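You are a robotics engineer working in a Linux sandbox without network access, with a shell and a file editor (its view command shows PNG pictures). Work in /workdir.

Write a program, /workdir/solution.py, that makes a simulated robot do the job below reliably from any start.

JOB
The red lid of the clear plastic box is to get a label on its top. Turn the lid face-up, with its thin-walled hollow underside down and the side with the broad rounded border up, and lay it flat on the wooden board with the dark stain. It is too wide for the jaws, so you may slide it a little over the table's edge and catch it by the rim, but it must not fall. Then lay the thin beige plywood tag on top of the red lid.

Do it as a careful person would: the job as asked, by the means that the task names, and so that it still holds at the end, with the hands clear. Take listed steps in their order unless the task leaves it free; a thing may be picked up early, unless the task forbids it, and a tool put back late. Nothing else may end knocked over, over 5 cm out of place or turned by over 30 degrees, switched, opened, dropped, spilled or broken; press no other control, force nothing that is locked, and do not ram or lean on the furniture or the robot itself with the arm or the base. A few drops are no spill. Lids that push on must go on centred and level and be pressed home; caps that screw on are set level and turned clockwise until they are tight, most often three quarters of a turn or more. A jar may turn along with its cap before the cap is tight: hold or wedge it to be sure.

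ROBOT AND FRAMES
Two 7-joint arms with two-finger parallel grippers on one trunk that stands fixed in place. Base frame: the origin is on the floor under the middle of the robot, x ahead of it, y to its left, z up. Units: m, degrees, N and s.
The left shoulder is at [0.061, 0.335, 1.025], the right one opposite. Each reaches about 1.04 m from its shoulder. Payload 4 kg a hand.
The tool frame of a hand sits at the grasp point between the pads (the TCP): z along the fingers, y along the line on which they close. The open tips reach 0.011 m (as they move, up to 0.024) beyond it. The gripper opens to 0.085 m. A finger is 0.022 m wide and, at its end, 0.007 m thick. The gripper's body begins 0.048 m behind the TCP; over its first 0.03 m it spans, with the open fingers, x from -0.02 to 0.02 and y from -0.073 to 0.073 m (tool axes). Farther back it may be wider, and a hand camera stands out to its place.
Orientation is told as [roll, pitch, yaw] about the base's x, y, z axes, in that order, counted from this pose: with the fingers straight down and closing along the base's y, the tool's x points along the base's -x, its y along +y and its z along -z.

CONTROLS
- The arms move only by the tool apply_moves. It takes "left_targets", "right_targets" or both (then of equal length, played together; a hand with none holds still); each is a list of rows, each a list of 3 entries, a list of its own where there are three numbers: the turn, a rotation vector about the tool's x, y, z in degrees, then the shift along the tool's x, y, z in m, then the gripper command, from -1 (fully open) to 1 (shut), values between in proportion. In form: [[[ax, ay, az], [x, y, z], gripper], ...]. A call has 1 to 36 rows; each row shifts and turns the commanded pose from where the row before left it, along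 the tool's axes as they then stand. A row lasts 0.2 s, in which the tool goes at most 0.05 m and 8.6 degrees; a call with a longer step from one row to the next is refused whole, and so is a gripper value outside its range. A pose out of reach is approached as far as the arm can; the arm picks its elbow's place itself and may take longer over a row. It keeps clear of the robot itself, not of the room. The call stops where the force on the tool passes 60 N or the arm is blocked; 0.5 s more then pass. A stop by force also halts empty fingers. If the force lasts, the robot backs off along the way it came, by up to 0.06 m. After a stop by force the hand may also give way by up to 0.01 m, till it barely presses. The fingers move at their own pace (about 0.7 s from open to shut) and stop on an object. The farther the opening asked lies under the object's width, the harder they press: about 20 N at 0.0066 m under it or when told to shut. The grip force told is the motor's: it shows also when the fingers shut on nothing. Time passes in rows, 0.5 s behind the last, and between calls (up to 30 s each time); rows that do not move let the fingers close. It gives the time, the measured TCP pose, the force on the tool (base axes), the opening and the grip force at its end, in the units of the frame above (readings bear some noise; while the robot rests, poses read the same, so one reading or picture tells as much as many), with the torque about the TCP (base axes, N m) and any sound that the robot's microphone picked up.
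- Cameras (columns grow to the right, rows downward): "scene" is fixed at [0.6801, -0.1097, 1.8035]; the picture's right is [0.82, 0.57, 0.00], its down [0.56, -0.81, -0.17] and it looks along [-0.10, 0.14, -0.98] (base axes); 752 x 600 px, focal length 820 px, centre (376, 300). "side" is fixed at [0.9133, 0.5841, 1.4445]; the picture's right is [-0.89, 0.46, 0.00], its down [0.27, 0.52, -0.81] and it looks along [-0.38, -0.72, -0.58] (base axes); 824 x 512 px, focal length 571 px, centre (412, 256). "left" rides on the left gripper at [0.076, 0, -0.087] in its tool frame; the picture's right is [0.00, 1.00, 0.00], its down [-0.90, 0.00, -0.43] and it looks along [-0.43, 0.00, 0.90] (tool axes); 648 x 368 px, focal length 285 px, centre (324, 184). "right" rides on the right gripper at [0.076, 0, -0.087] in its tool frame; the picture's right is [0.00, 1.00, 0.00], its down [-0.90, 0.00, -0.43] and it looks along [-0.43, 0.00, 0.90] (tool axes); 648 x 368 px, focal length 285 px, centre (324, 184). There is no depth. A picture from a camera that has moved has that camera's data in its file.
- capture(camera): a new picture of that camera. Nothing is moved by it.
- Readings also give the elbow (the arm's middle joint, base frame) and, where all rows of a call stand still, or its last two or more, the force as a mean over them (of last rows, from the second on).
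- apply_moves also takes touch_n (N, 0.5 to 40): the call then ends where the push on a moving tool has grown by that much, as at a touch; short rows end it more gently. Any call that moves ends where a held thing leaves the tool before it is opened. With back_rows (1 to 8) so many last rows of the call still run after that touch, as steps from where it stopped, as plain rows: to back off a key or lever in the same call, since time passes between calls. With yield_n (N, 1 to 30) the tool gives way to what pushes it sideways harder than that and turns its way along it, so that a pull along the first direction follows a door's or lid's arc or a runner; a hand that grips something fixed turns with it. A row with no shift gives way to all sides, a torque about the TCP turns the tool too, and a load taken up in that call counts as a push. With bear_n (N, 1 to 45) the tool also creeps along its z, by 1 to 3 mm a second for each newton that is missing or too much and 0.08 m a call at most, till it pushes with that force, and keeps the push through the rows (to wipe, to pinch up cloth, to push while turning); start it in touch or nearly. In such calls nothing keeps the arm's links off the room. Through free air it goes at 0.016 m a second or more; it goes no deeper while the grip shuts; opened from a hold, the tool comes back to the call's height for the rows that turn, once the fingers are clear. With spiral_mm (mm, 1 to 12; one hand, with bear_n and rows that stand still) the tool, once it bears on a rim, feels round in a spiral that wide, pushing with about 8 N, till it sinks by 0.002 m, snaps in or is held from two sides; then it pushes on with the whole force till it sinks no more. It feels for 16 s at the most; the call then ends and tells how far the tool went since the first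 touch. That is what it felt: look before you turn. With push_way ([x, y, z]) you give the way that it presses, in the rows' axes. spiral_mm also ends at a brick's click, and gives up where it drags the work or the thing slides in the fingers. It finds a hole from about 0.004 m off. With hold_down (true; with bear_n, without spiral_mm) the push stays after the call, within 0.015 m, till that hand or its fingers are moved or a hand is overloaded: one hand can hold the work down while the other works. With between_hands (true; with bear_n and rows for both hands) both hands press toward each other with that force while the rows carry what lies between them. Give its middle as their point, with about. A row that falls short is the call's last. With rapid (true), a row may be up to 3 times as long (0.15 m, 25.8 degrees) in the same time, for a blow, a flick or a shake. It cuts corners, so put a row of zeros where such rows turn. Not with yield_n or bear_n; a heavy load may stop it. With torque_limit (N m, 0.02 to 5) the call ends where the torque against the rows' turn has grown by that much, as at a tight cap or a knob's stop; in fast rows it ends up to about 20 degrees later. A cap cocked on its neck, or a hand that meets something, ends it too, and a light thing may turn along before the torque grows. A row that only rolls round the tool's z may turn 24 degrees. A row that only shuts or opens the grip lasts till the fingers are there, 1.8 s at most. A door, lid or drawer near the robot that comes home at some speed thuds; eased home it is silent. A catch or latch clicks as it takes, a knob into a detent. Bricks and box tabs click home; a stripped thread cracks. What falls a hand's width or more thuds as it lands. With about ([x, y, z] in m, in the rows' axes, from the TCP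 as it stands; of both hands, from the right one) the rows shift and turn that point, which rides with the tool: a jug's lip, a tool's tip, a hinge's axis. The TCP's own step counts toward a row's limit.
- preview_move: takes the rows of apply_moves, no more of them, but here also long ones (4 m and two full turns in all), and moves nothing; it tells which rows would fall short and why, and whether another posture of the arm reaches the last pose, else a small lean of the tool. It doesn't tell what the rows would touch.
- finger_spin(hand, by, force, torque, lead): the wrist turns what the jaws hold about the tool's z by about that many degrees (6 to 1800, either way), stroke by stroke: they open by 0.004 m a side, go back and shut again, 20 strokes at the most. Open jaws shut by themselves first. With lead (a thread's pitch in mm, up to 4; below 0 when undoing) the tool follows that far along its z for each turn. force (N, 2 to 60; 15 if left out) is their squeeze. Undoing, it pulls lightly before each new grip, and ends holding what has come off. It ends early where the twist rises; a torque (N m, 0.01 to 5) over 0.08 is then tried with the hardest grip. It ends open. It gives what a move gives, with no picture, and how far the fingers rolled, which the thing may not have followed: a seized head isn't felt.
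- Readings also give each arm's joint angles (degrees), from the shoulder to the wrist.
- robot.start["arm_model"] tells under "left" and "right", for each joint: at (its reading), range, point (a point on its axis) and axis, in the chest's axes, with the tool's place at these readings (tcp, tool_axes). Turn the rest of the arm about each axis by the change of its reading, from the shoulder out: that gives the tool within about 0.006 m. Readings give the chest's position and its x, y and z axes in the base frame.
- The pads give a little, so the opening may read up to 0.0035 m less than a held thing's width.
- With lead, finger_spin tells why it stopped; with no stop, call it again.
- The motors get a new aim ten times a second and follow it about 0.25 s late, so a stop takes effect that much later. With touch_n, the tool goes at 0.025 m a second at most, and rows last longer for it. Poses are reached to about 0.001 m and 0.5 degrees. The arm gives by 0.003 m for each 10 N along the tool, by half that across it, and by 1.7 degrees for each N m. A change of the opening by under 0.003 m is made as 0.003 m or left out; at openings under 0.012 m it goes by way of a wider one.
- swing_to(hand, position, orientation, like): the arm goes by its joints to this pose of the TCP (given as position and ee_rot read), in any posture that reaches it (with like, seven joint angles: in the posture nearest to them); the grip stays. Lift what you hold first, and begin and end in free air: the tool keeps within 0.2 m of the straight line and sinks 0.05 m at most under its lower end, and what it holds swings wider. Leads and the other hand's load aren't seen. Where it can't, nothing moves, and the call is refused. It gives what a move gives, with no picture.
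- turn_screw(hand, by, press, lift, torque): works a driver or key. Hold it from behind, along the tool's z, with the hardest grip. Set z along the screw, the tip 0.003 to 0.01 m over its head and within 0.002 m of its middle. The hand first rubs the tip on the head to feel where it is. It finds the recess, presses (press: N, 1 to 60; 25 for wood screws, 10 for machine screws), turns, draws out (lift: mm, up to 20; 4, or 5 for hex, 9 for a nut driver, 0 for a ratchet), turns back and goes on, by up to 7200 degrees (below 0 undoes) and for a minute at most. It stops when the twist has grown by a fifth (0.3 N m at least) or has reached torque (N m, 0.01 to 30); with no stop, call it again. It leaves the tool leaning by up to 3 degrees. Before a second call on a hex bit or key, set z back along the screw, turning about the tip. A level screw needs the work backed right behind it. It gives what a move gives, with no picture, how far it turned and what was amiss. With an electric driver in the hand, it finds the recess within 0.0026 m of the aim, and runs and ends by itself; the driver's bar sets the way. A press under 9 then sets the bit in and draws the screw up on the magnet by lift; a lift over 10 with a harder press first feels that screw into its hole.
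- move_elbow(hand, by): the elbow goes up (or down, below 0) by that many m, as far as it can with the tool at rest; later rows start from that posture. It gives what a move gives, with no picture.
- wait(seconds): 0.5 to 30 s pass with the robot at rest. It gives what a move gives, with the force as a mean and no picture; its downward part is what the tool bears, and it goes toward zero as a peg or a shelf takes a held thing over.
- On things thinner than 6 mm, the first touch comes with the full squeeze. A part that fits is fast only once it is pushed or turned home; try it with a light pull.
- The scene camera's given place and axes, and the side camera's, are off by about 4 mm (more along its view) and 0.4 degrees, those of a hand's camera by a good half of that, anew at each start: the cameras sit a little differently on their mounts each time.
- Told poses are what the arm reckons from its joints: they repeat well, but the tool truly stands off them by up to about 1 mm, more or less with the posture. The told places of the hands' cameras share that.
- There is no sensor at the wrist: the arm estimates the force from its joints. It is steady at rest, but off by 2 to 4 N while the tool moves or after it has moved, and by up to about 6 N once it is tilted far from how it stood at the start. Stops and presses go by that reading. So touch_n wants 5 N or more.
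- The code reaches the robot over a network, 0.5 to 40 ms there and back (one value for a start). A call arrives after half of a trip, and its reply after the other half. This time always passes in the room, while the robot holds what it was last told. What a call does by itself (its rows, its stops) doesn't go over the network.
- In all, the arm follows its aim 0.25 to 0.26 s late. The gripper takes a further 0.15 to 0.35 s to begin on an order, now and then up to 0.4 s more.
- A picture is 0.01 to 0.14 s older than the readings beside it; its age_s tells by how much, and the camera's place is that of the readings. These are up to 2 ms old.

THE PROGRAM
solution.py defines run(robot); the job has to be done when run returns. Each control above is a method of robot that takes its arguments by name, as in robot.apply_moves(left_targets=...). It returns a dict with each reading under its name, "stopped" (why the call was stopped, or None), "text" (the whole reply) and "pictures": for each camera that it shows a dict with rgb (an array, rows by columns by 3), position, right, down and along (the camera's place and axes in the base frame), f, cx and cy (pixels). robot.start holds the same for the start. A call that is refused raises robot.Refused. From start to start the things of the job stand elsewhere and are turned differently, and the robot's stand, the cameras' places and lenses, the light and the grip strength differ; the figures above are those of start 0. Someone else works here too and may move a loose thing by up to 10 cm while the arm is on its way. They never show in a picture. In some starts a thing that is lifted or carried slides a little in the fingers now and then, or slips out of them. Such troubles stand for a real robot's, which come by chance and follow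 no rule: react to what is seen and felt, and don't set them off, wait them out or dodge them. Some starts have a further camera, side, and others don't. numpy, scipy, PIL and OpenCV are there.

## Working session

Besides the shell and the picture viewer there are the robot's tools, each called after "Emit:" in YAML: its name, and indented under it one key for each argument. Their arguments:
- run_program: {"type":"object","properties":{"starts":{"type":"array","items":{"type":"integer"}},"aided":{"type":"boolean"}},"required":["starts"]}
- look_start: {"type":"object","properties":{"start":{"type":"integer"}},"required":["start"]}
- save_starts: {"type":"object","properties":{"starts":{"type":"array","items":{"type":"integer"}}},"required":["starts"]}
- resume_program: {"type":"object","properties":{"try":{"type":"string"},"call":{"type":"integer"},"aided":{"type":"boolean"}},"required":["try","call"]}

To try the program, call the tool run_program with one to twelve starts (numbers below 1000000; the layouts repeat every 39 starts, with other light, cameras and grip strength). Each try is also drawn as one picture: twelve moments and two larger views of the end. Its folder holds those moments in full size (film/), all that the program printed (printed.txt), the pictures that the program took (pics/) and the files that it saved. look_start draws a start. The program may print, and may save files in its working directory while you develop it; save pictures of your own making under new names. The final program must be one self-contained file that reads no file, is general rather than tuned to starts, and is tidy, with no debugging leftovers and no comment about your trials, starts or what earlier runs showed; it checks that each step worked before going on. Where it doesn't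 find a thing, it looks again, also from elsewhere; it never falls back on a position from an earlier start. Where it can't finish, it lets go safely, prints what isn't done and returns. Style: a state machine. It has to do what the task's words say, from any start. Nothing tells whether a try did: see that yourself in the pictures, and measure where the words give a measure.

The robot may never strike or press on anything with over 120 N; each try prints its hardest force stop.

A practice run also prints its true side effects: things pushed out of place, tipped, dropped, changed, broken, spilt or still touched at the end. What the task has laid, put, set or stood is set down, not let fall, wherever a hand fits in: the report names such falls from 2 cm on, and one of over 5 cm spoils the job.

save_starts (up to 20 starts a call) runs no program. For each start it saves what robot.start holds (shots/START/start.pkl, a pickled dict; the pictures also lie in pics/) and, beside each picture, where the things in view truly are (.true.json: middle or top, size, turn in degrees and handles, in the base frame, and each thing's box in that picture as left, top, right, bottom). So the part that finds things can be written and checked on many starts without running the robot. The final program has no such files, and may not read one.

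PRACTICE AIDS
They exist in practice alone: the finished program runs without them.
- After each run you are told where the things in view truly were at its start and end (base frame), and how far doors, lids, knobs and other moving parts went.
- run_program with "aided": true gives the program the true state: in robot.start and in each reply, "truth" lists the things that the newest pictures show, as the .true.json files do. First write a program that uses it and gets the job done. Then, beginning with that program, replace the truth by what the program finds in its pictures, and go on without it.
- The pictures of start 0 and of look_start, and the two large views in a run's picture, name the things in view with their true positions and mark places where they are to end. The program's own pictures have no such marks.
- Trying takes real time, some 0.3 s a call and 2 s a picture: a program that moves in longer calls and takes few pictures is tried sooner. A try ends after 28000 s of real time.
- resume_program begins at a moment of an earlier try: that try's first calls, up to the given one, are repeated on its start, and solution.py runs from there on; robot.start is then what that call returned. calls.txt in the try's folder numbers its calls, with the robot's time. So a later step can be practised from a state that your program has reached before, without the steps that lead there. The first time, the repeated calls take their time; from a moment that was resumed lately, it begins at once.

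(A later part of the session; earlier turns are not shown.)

View /workdir/v/m0.jpg

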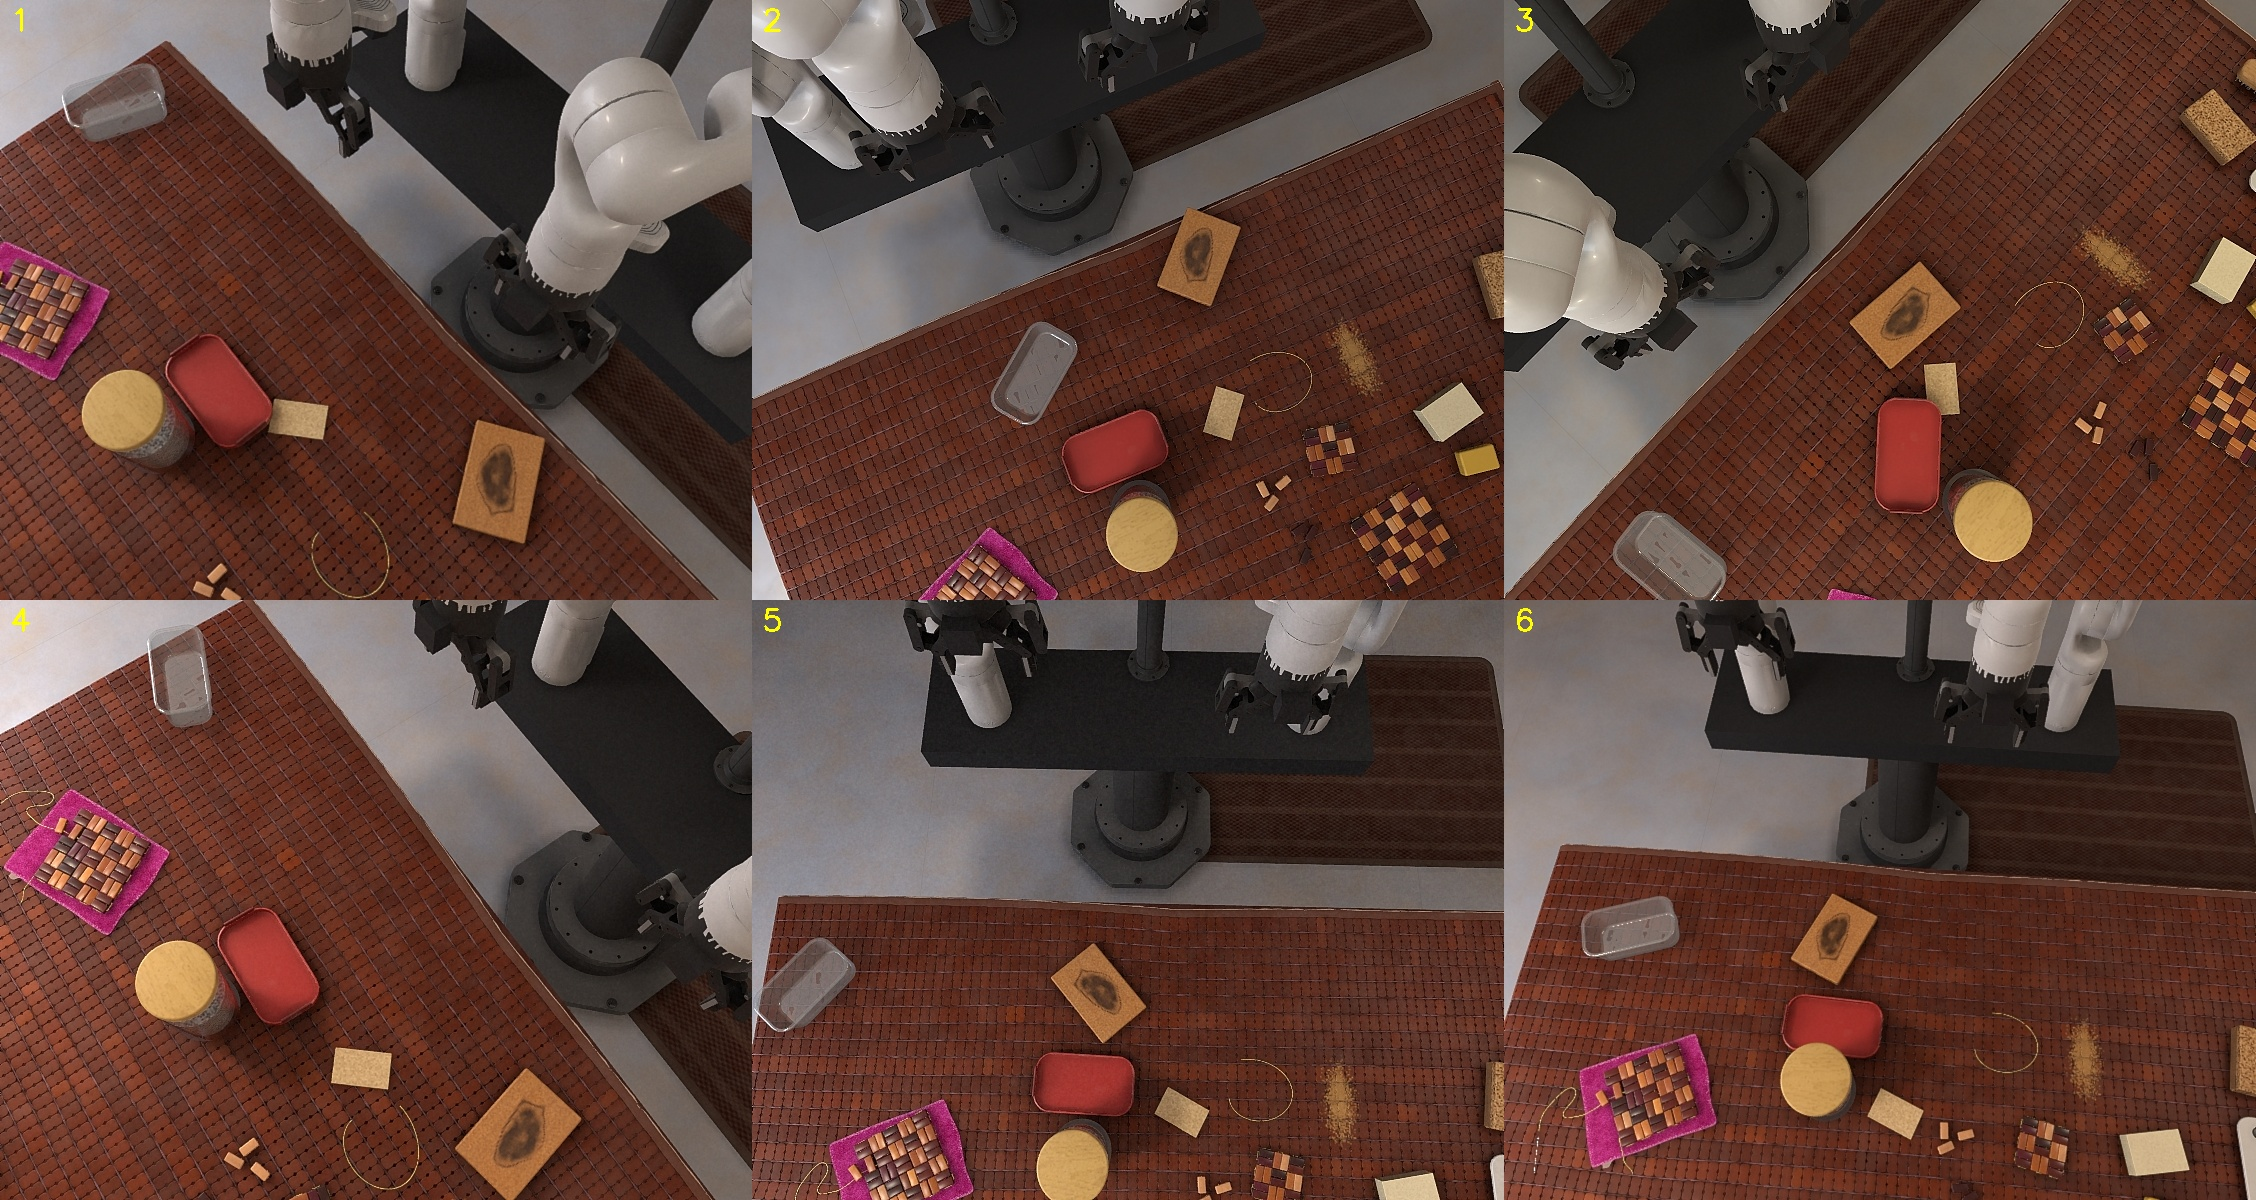

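View /workdir/v/m1.jpg

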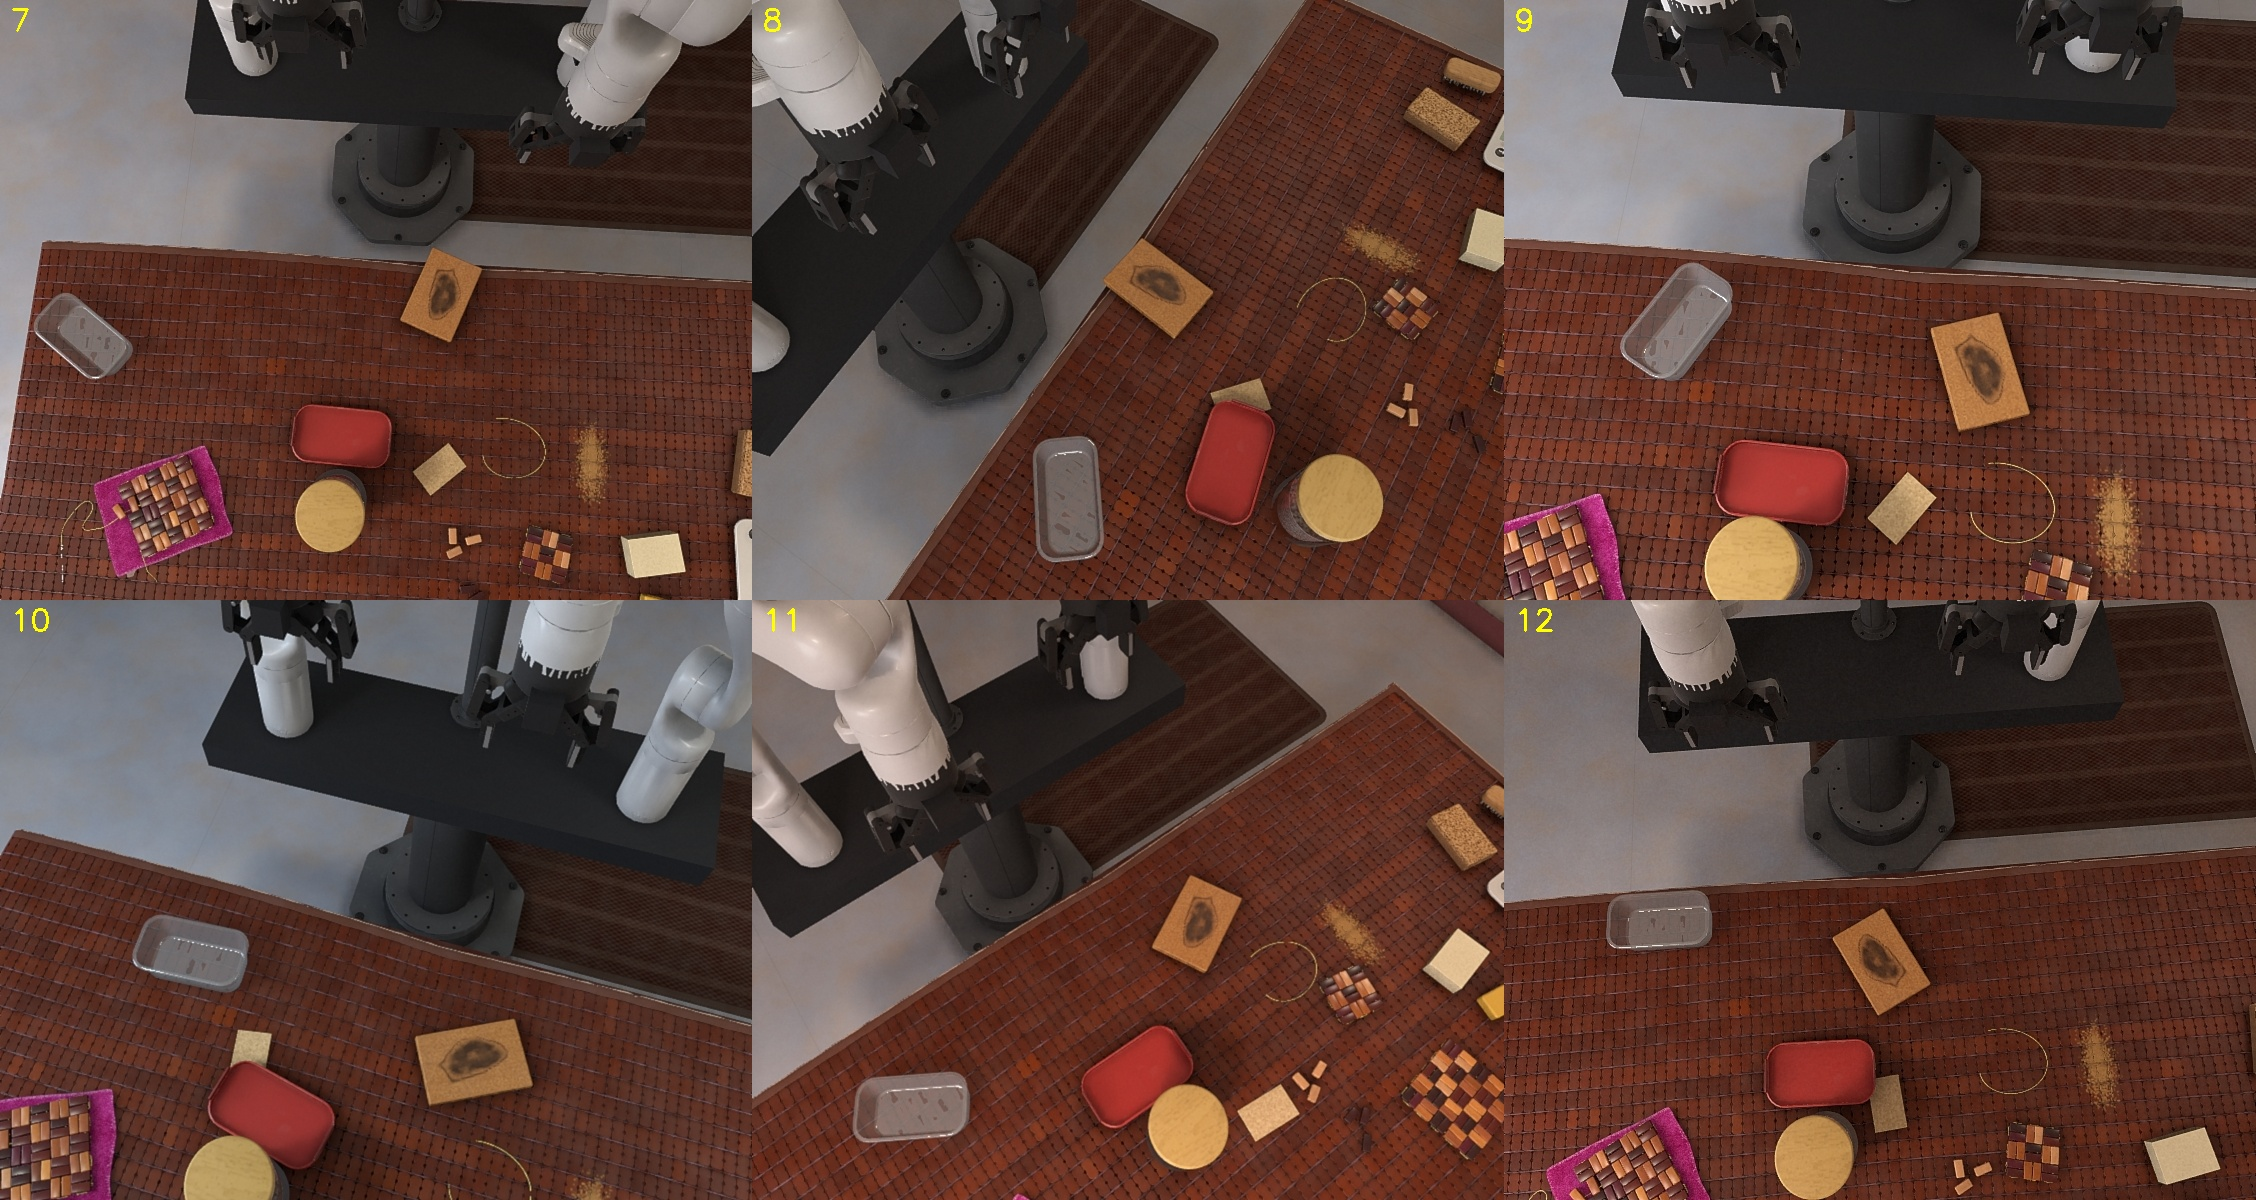

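View /workdir/v/m2.jpg

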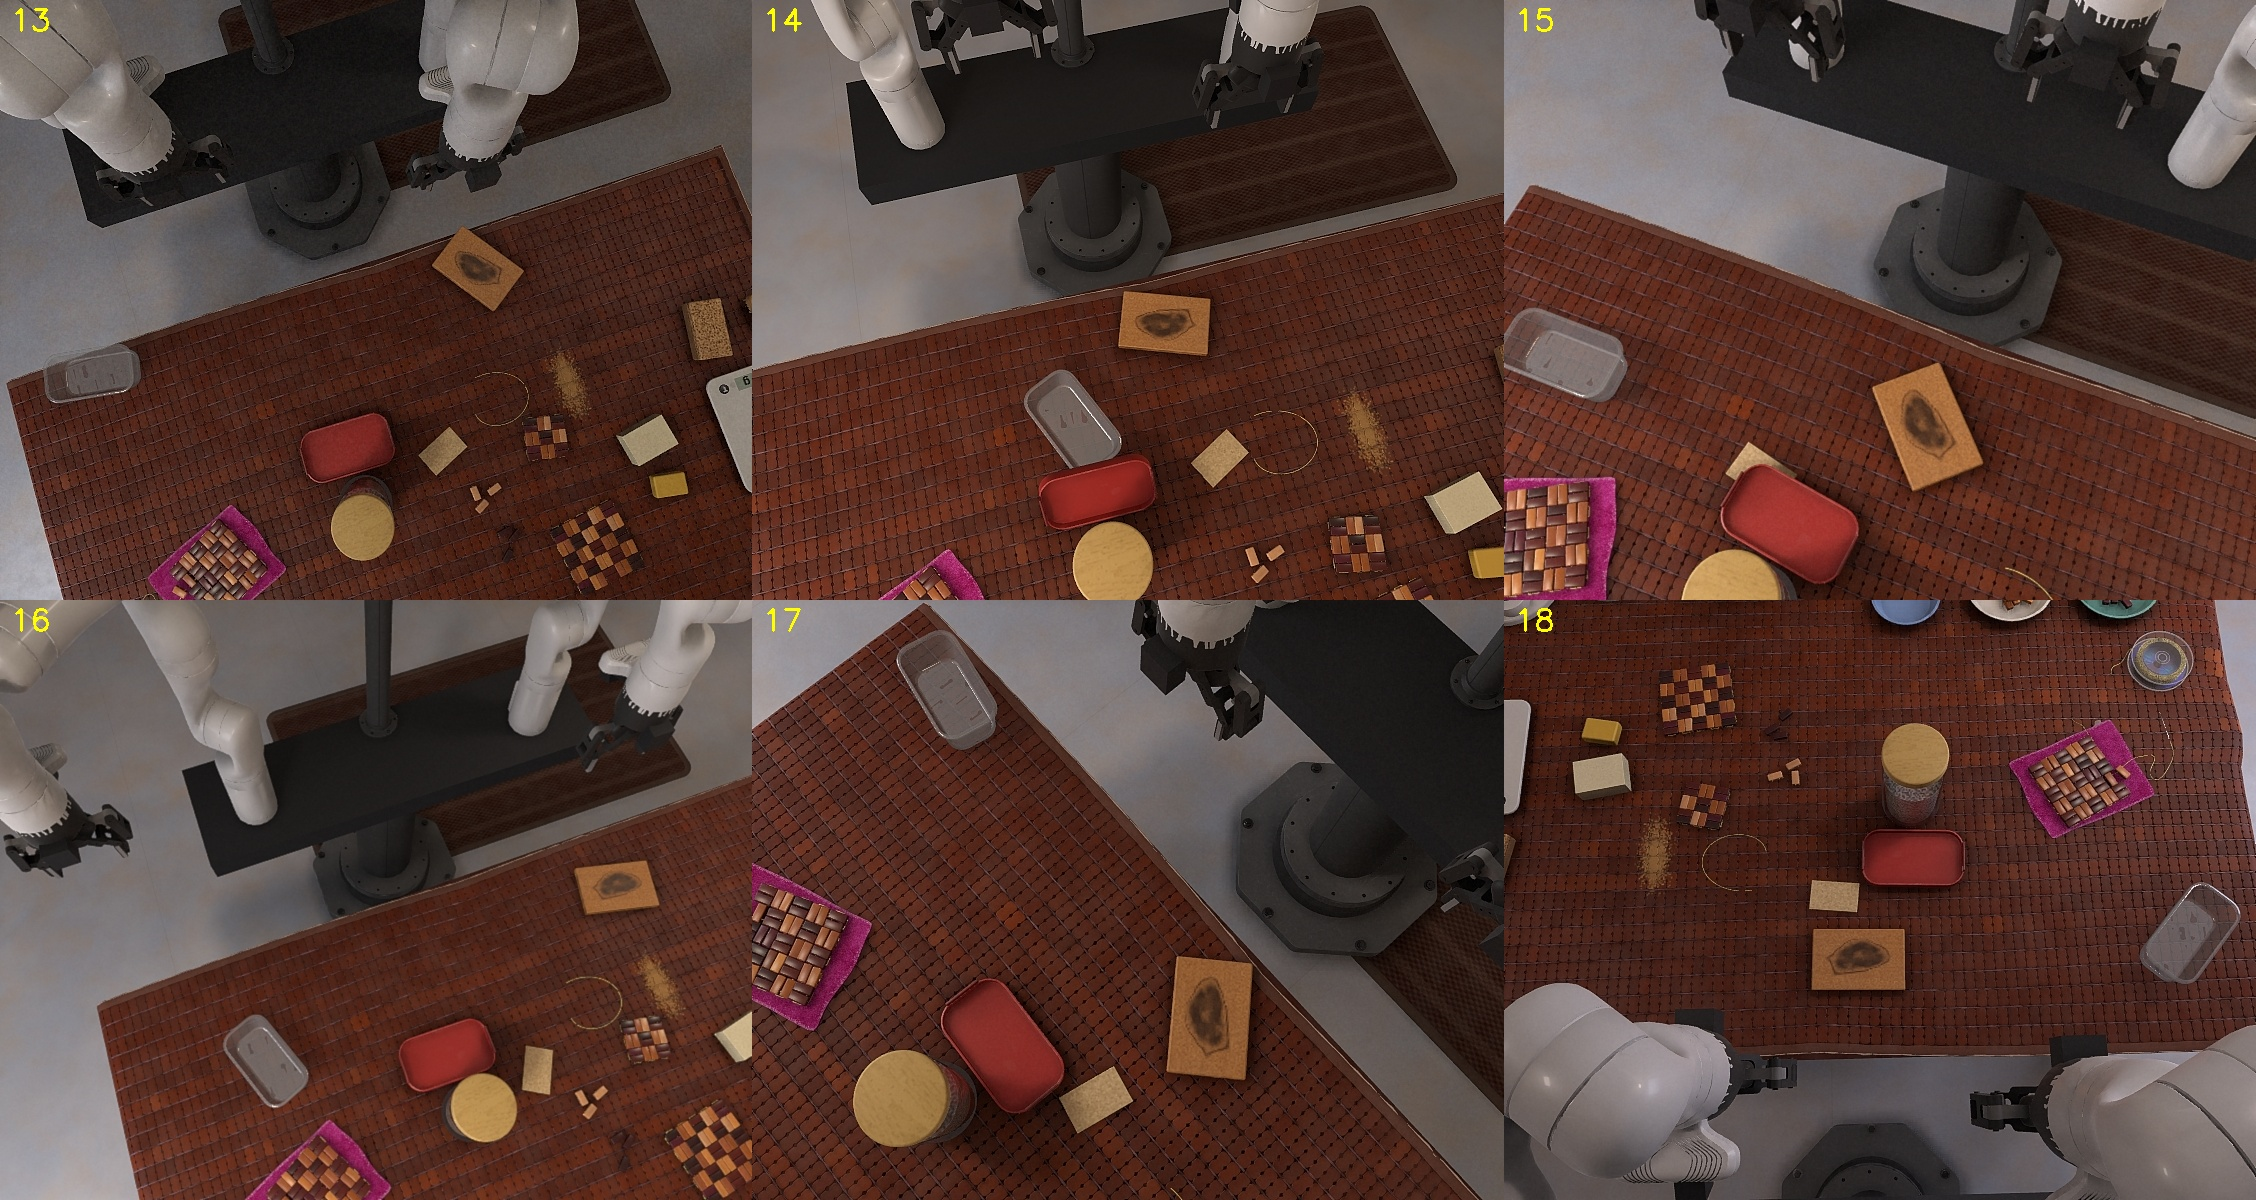

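View /workdir/v/m3.jpg

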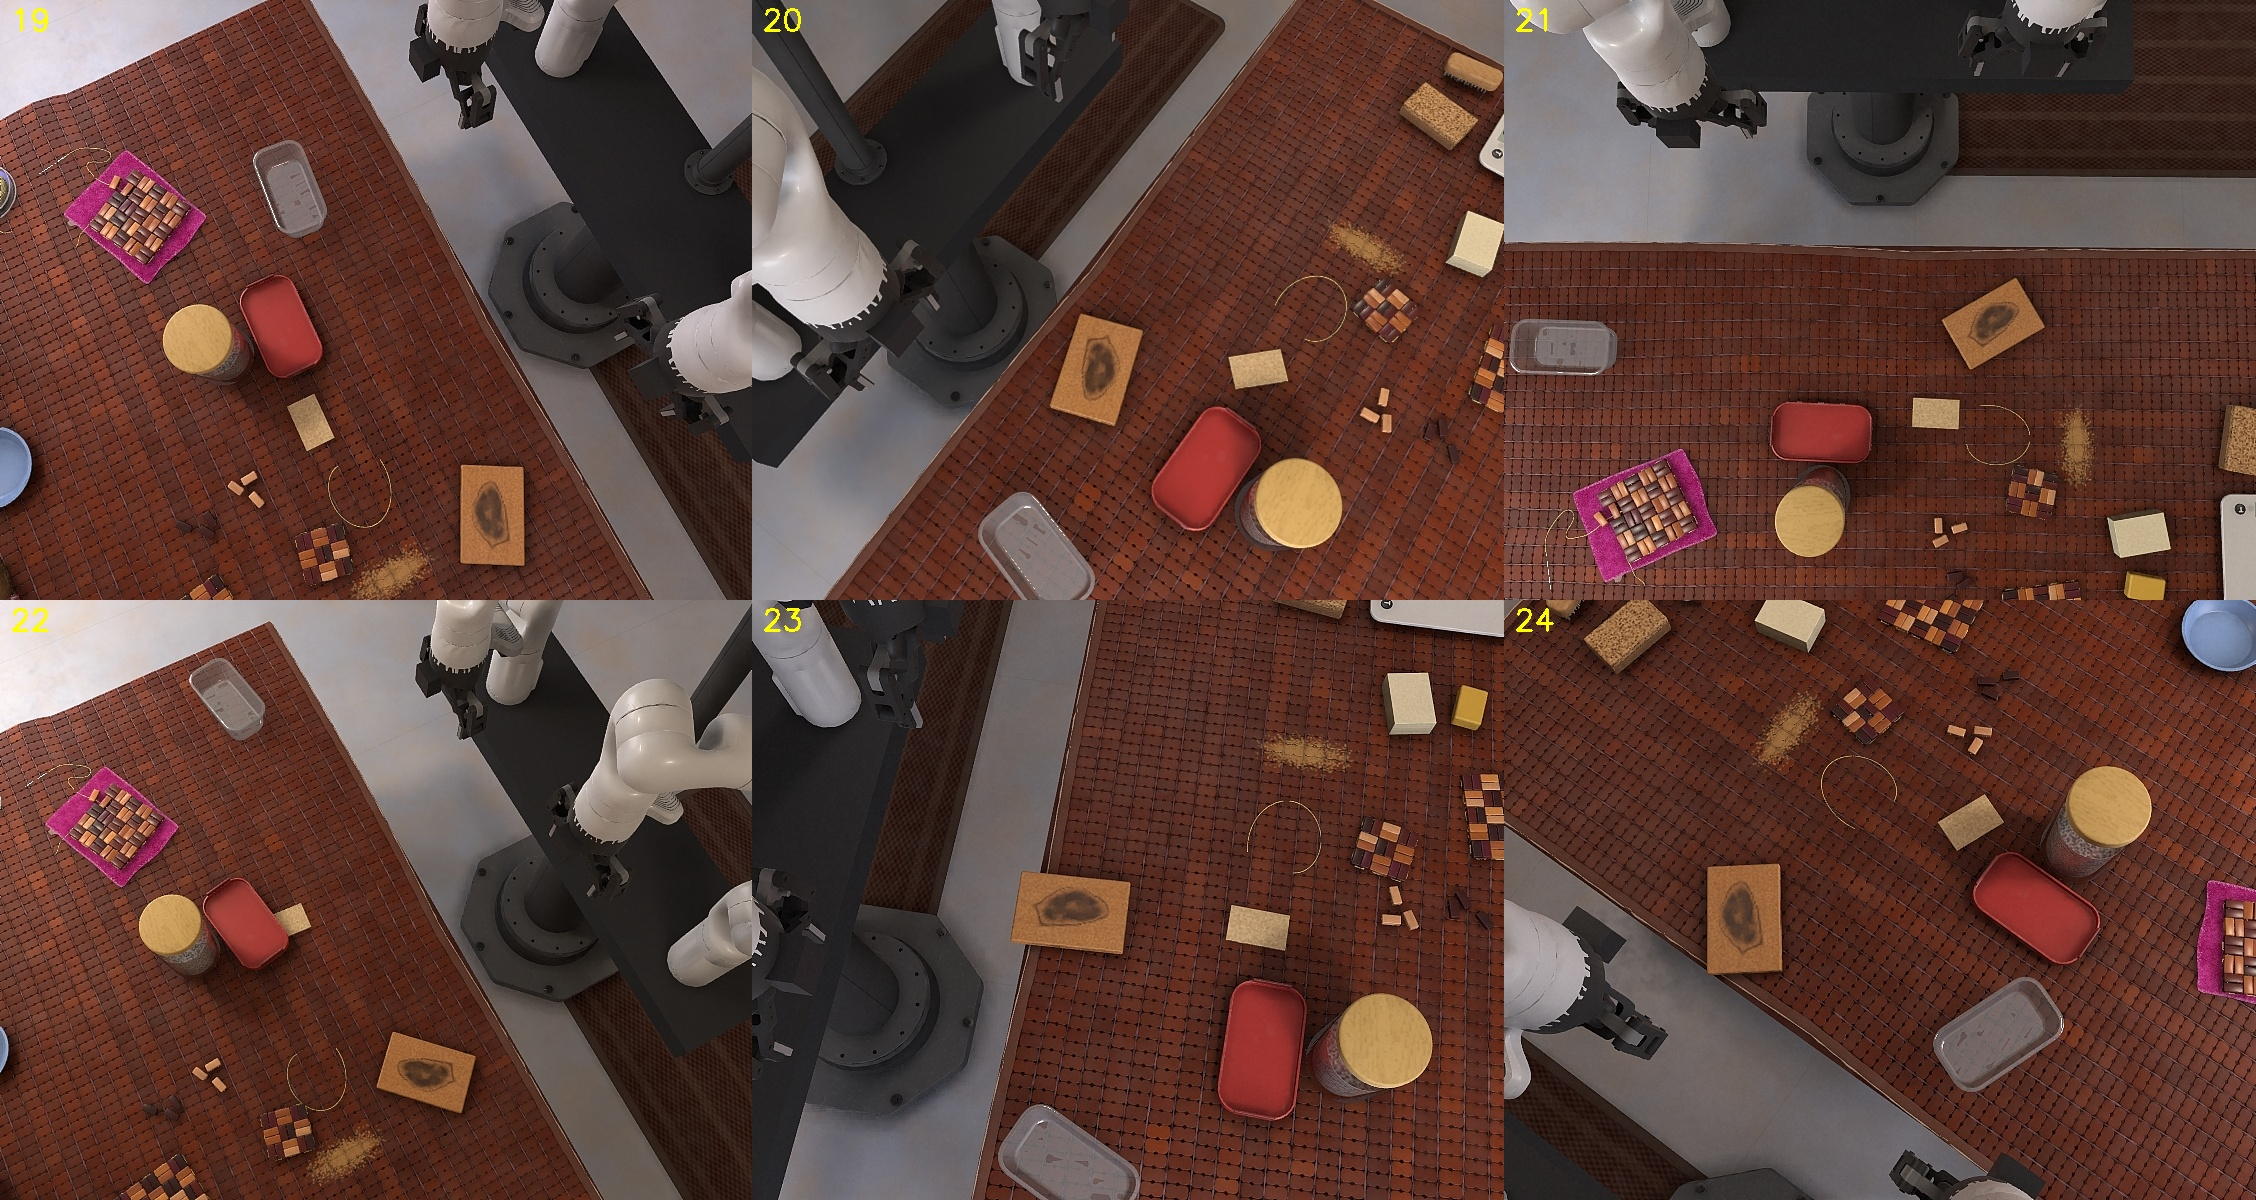

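View /workdir/v/m4.jpg

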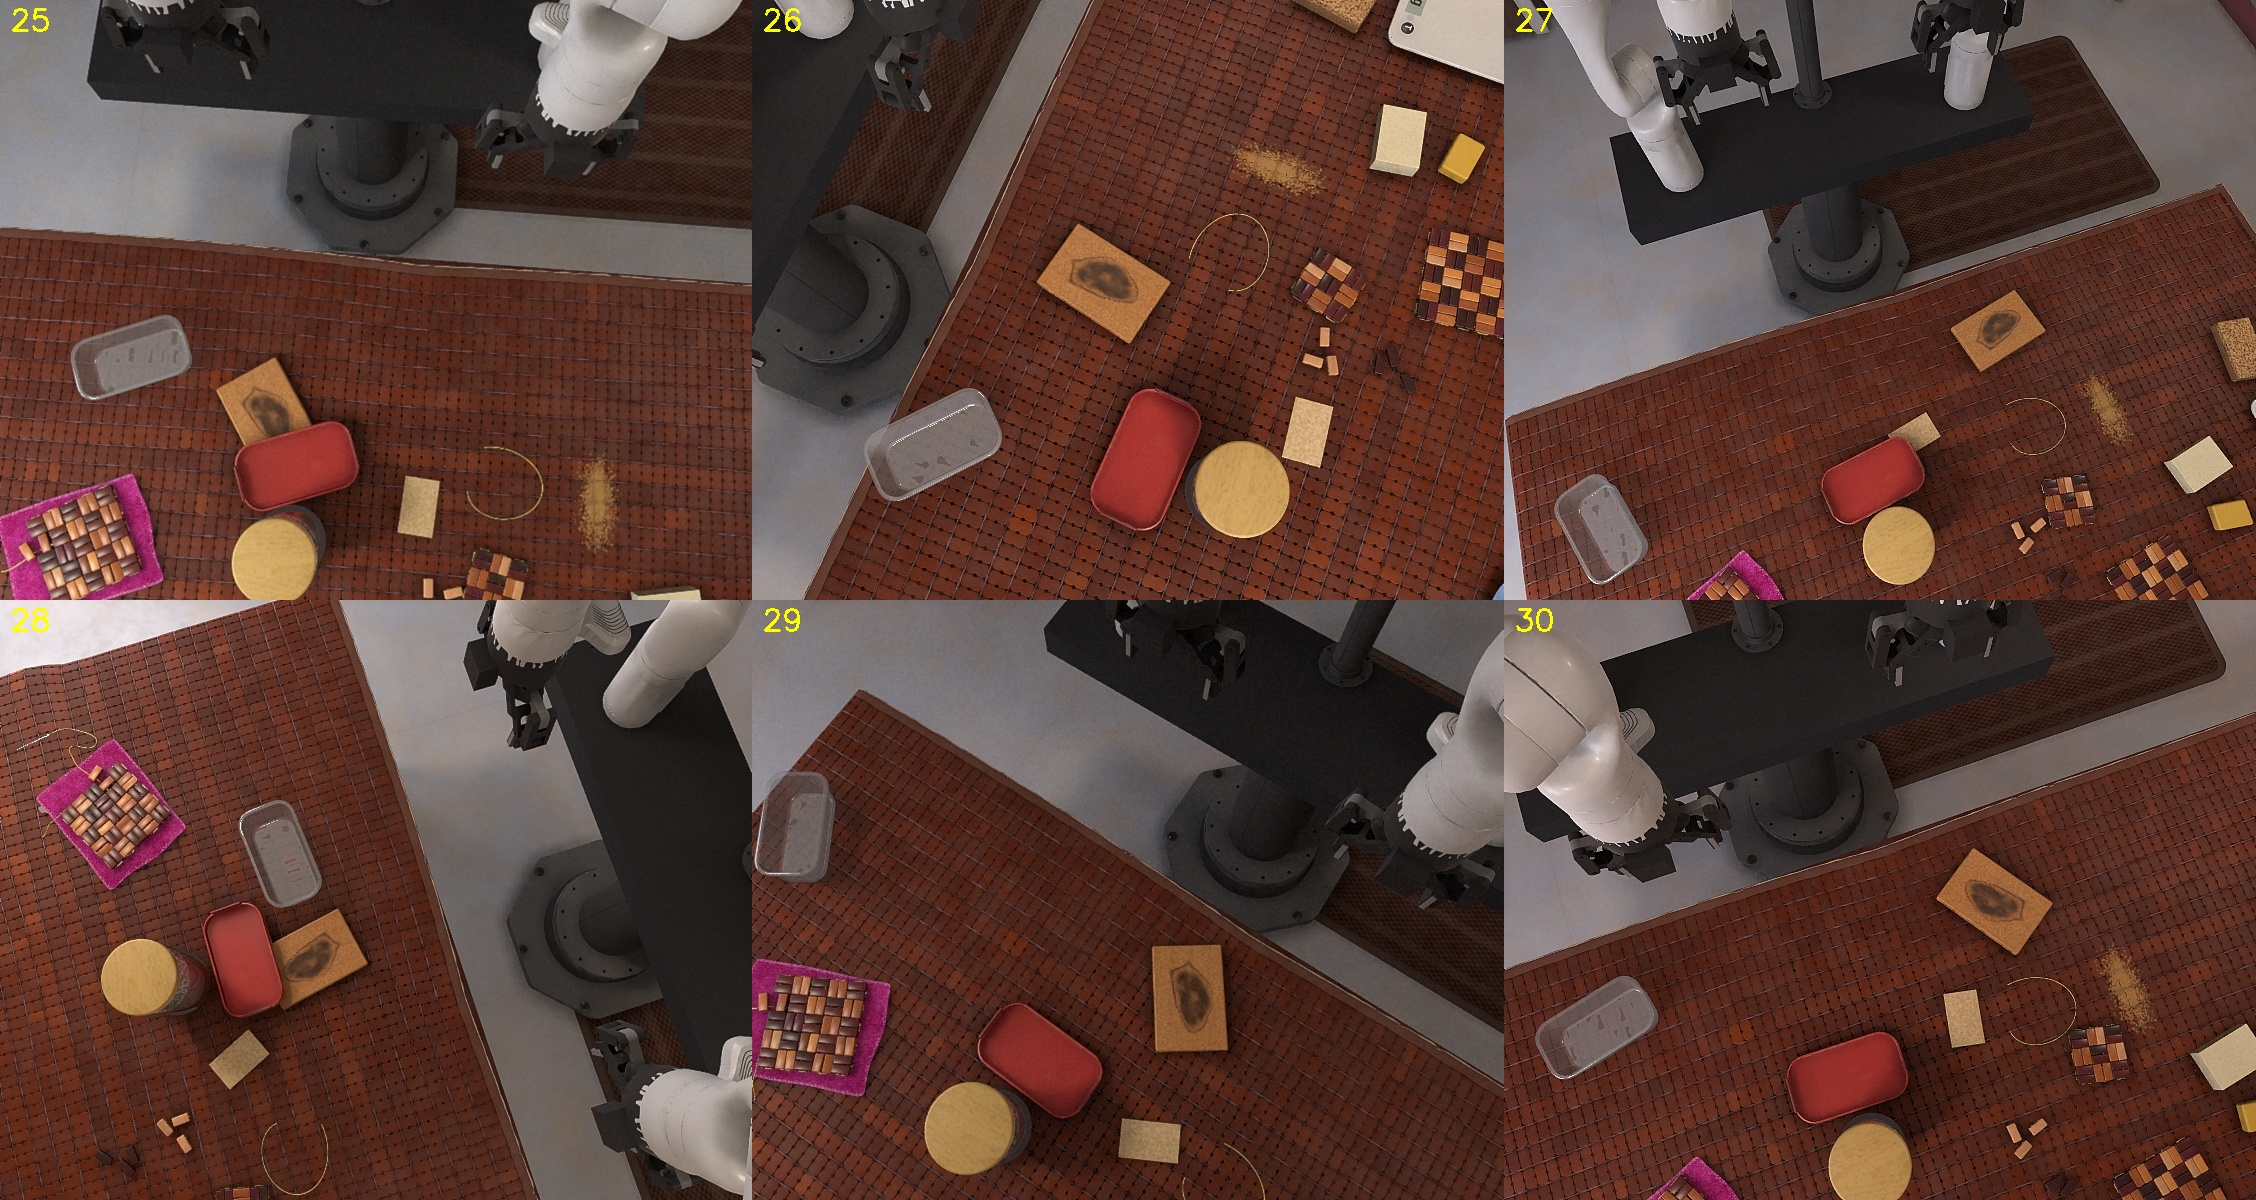

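View /workdir/v/m5.jpg

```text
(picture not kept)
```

```bash
cd /workdir; cat > ov2.py <<'E'
import pickle,json,glob,sys,numpy as np
from scipy.spatial.transform import Rotation as Ro
R0=np.diag([-1.,1,-1])
np.set_printoptions(precision=3,suppress=True,linewidth=200)
for s in range(39):
    d=pickle.load(open(f'shots/{s}/start.pkl','rb'))
    o=[]
    for h in ['left','right']:
        R=Ro.from_euler('xyz',d[h+'_ee_rot'],degrees=True).as_matrix()@R0
        p=d['pictures'][h]
        o.append((R.T@(p['position']-d[h+'_position']),R.T@p['along'],p['f']))
    print(s,*o[0],np.array(d['left_position']),np.array(d['right_position']),np.array(d['left_ee_rot']),d['pictures']['side']['position'],d['pictures']['scene']['f'])
E
python3 ov2.py
```

```text
0 [ 0.075  0.001 -0.087] [-0.43  -0.002  0.903] 285.2 [0.441 0.131 1.13 ] [ 0.353 -0.13   1.169] [ 0.  -0.1  0. ] [0.913 0.584 1.444] 820.2
1 [ 0.076  0.001 -0.088] [-0.431  0.001  0.902] 285.2 [0.424 0.178 1.129] [ 0.435 -0.148  1.129] [0. 0. 0.] [ 1.12  -0.321  2.01 ] 762.9
2 [ 0.075 -0.    -0.088] [-0.429 -0.001  0.903] 285.2 [0.355 0.124 1.208] [ 0.358 -0.115  1.2  ] [ 0.1 -0.1 -0.1] [1.018 0.41  1.634] 646.4
3 [ 0.075  0.001 -0.087] [-0.429  0.001  0.903] 285.2 [0.356 0.12  1.151] [ 0.428 -0.167  1.129] [ 0.   0.  -0.1] [1.018 0.337 1.606] 682.4
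4 [ 0.075 -0.    -0.087] [-0.43  -0.001  0.903] 285.2 [0.423 0.178 1.129] [ 0.405 -0.218  1.13 ] [ 0.   0.1 -0.2] [1.133 0.541 1.466] 771.8
5 [ 0.076 -0.001 -0.088] [-0.43   0.001  0.903] 285.2 [0.347 0.144 1.167] [ 0.319 -0.2    1.235] [0. 0. 0.] [0.758 0.656 1.49 ] 597.9
6 [ 0.076  0.001 -0.087] [-0.432 -0.     0.902] 285.2 [0.448 0.103 1.129] [ 0.394 -0.237  1.174] [0. 0. 0.] [0.176 0.7   1.767] 582.1
7 [ 0.075 -0.    -0.088] [-0.43  -0.002  0.903] 285.2 [0.426 0.173 1.129] [ 0.345 -0.152  1.191] [0. 0. 0.] [0.77  0.701 1.445] 595.9
8 [ 0.075  0.    -0.088] [-0.431 -0.001  0.902] 285.2 [0.362 0.103 1.156] [ 0.354 -0.128  1.19 ] [ 0.1  0.  -0.1] [1.035 0.54  1.447] 690.2
9 [ 0.075  0.    -0.087] [-0.43  -0.001  0.903] 285.2 [0.409 0.208 1.152] [ 0.435 -0.15   1.129] [0. 0. 0.] [ 0.909 -0.63   1.464] 771.3
10 [ 0.075 -0.001 -0.088] [-0.431  0.001  0.903] 285.2 [0.363 0.1   1.178] [ 0.33  -0.182  1.188] [ 0.  -0.1 -0.1] [ 0.589 -0.539  1.663] 726.1
11 [ 0.077 -0.    -0.087] [-0.43   0.001  0.903] 285.2 [0.354 0.126 1.165] [ 0.436 -0.146  1.129] [-0.1 -0.1 -0.1] [0.821 0.809 1.887] 638.7
12 [ 0.076  0.    -0.088] [-0.429 -0.001  0.903] 285.2 [0.357 0.119 1.157] [ 0.412 -0.205  1.129] [ 0.3  0.  -0.3] [1.164 0.406 1.427] 641.6
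13 [ 0.077  0.    -0.088] [-0.43  -0.001  0.903] 285.2 [0.42  0.188 1.129] [ 0.343 -0.155  1.189] [0. 0. 0.] [0.724 0.792 1.49 ] 581.6
14 [ 0.076 -0.001 -0.088] [-0.431 -0.001  0.903] 285.2 [0.436 0.146 1.129] [ 0.348 -0.143  1.211] [ 0.1  0.  -0.1] [0.482 0.639 1.456] 624.5
15 [ 0.075  0.001 -0.088] [-0.432  0.003  0.902] 285.2 [0.358 0.114 1.152] [ 0.419 -0.188  1.161] [-0.1  0.  -0.1] [ 1.107 -0.529  1.938] 755.1
16 [ 0.075 -0.001 -0.087] [-0.429 -0.002  0.903] 285.2 [0.405 0.218 1.129] [ 0.316 -0.57   1.159] [ 0.  -0.1  0. ] [0.639 0.612 1.724] 624.3
17 [ 0.075  0.001 -0.088] [-0.431  0.     0.902] 285.2 [0.404 0.221 1.129] [ 0.442 -0.128  1.129] [0.  0.  0.1] [ 1.018 -0.557  1.435] 824.2
18 [ 0.075  0.    -0.088] [-0.43  -0.     0.903] 285.2 [0.36  0.112 1.155] [ 0.327 -0.186  1.217] [0.1 0.  0. ] [ 0.948 -0.44   1.581] 651.8
19 [ 0.076  0.    -0.088] [-0.43  -0.001  0.902] 285.2 [0.402 0.223 1.158] [ 0.42  -0.186  1.129] [0. 0. 0.] [1.243 0.41  1.538] 682.2
20 [ 0.076 -0.001 -0.088] [-0.431 -0.001  0.902] 285.2 [0.36  0.11  1.179] [ 0.396 -0.232  1.159] [0.1 0.  0. ] [0.266 0.47  1.599] 704.2
21 [ 0.076  0.001 -0.087] [-0.43   0.     0.903] 285.2 [0.343 0.154 1.181] [ 0.414 -0.2    1.167] [0. 0. 0.] [ 0.737 -1.022  1.587] 637.9
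22 [ 0.075 -0.001 -0.088] [-0.43  -0.002  0.903] 285.2 [0.336 0.169 1.208] [ 0.352 -0.132  1.155] [ 0.1 -0.1  0. ] [ 1.082 -0.409  1.549] 824.2
23 [ 0.077  0.    -0.088] [-0.429  0.     0.903] 285.2 [0.358 0.117 1.18 ] [ 0.327 -0.186  1.183] [0. 0. 0.] [ 1.183 -0.251  1.502] 824.2
24 [ 0.076 -0.    -0.087] [-0.432 -0.001  0.902] 285.2 [0.405 0.217 1.173] [ 0.44  -0.133  1.129] [-0.1  0.2  0. ] [0.999 0.675 1.549] 821.0
25 [ 0.075 -0.    -0.087] [-0.431 -0.002  0.902] 285.2 [0.409 0.21  1.129] [ 0.348 -0.144  1.167] [0. 0. 0.] [ 0.807 -0.516  1.593] 703.3
26 [ 0.077  0.001 -0.088] [-0.43   0.001  0.903] 285.2 [0.434 0.151 1.129] [ 0.404 -0.219  1.129] [0. 0. 0.] [0.851 0.807 1.84 ] 824.2
27 [ 0.076  0.001 -0.088] [-0.429  0.     0.903] 285.2 [0.349 0.14  1.2  ] [ 0.328 -0.183  1.198] [-0.1 -0.1  0. ] [0.812 0.486 1.717] 588.5
28 [ 0.075  0.001 -0.087] [-0.43   0.     0.903] 285.2 [0.42  0.188 1.13 ] [ 0.392 -0.242  1.13 ] [-0.1  0.   0. ] [ 1.193 -0.443  1.946] 674.2
29 [ 0.076  0.001 -0.087] [-0.429 -0.001  0.903] 285.2 [0.424 0.178 1.129] [ 0.359 -0.112  1.157] [0. 0. 0.] [ 0.301 -0.403  1.673] 738.4
30 [ 0.075 -0.    -0.087] [-0.43  -0.     0.903] 285.2 [0.348 0.142 1.201] [ 0.423 -0.181  1.13 ] [-0.1  0.   0. ] [ 0.908 -0.706  1.876] 719.8
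31 [ 0.077  0.    -0.088] [-0.429 -0.     0.903] 285.2 [0.352 0.133 1.211] [ 0.352 -0.129  1.198] [ 0.   0.  -0.2] [0.607 0.597 1.587] 609.0
32 [ 0.076  0.001 -0.087] [-0.432  0.     0.902] 285.2 [0.351 0.135 1.187] [ 0.38  -0.259  1.173] [ 0.   0.  -0.1] [ 1.126 -0.346  1.587] 824.2
33 [ 0.075  0.    -0.087] [-0.431 -0.     0.902] 285.2 [0.439 0.137 1.129] [ 0.329 -0.181  1.21 ] [0.1 0.  0. ] [ 1.162 -0.412  1.512] 763.1
34 [ 0.075  0.001 -0.088] [-0.432  0.001  0.902] 285.2 [0.433 0.155 1.129] [ 0.36  -0.108  1.215] [0.  0.1 0.1] [0.835 0.693 1.58 ] 644.0
35 [ 0.076 -0.001 -0.088] [-0.43  -0.001  0.903] 285.2 [0.441 0.13  1.13 ] [ 0.414 -0.201  1.167] [0. 0. 0.] [ 1.223 -0.621  1.81 ] 710.9
36 [ 0.076  0.001 -0.087] [-0.429 -0.001  0.903] 285.2 [0.355 0.124 1.176] [ 0.347 -0.145  1.187] [0. 0. 0.] [0.912 0.754 1.865] 620.6
37 [ 0.075  0.001 -0.088] [-0.43   0.001  0.903] 285.2 [0.348 0.141 1.199] [ 0.339 -0.163  1.207] [-0.1  0.1 -0.1] [0.712 1.035 1.655] 729.1
38 [ 0.076  0.001 -0.088] [-0.429  0.     0.903] 285.2 [0.317 0.203 1.197] [ 0.43  -0.162  1.13 ] [ 0.  -0.1  0.1] [0.704 1.067 1.724] 616.9
```

```bash
cd /workdir; python3 - <<'E'
import pickle,numpy as np,cv2,json
ims=[]
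for s in [0,14,32,25,17,9]:
    d=pickle.load(open(f'shots/{s}/start.pkl','rb'))
    t=[t for t in json.load(open(f'shots/{s}/pics/000_side.true.json'))['things'] if t['name']=='lid']
    b=t[0]['box']; cx,cy=(b[0]+b[2])//2,(b[1]+b[3])//2
    im=d['pictures']['side']['rgb'][:,:,::-1]
    im=cv2.getRectSubPix(np.ascontiguousarray(im),(180,150),(cx,cy))
    ims.append(cv2.resize(im,None,fx=3,fy=3,interpolation=cv2.INTER_CUBIC))
cv2.imwrite('v/a.jpg',np.vstack([np.hstack(ims[:3]),np.hstack(ims[3:])]))
E
```

```text
(no output)
```

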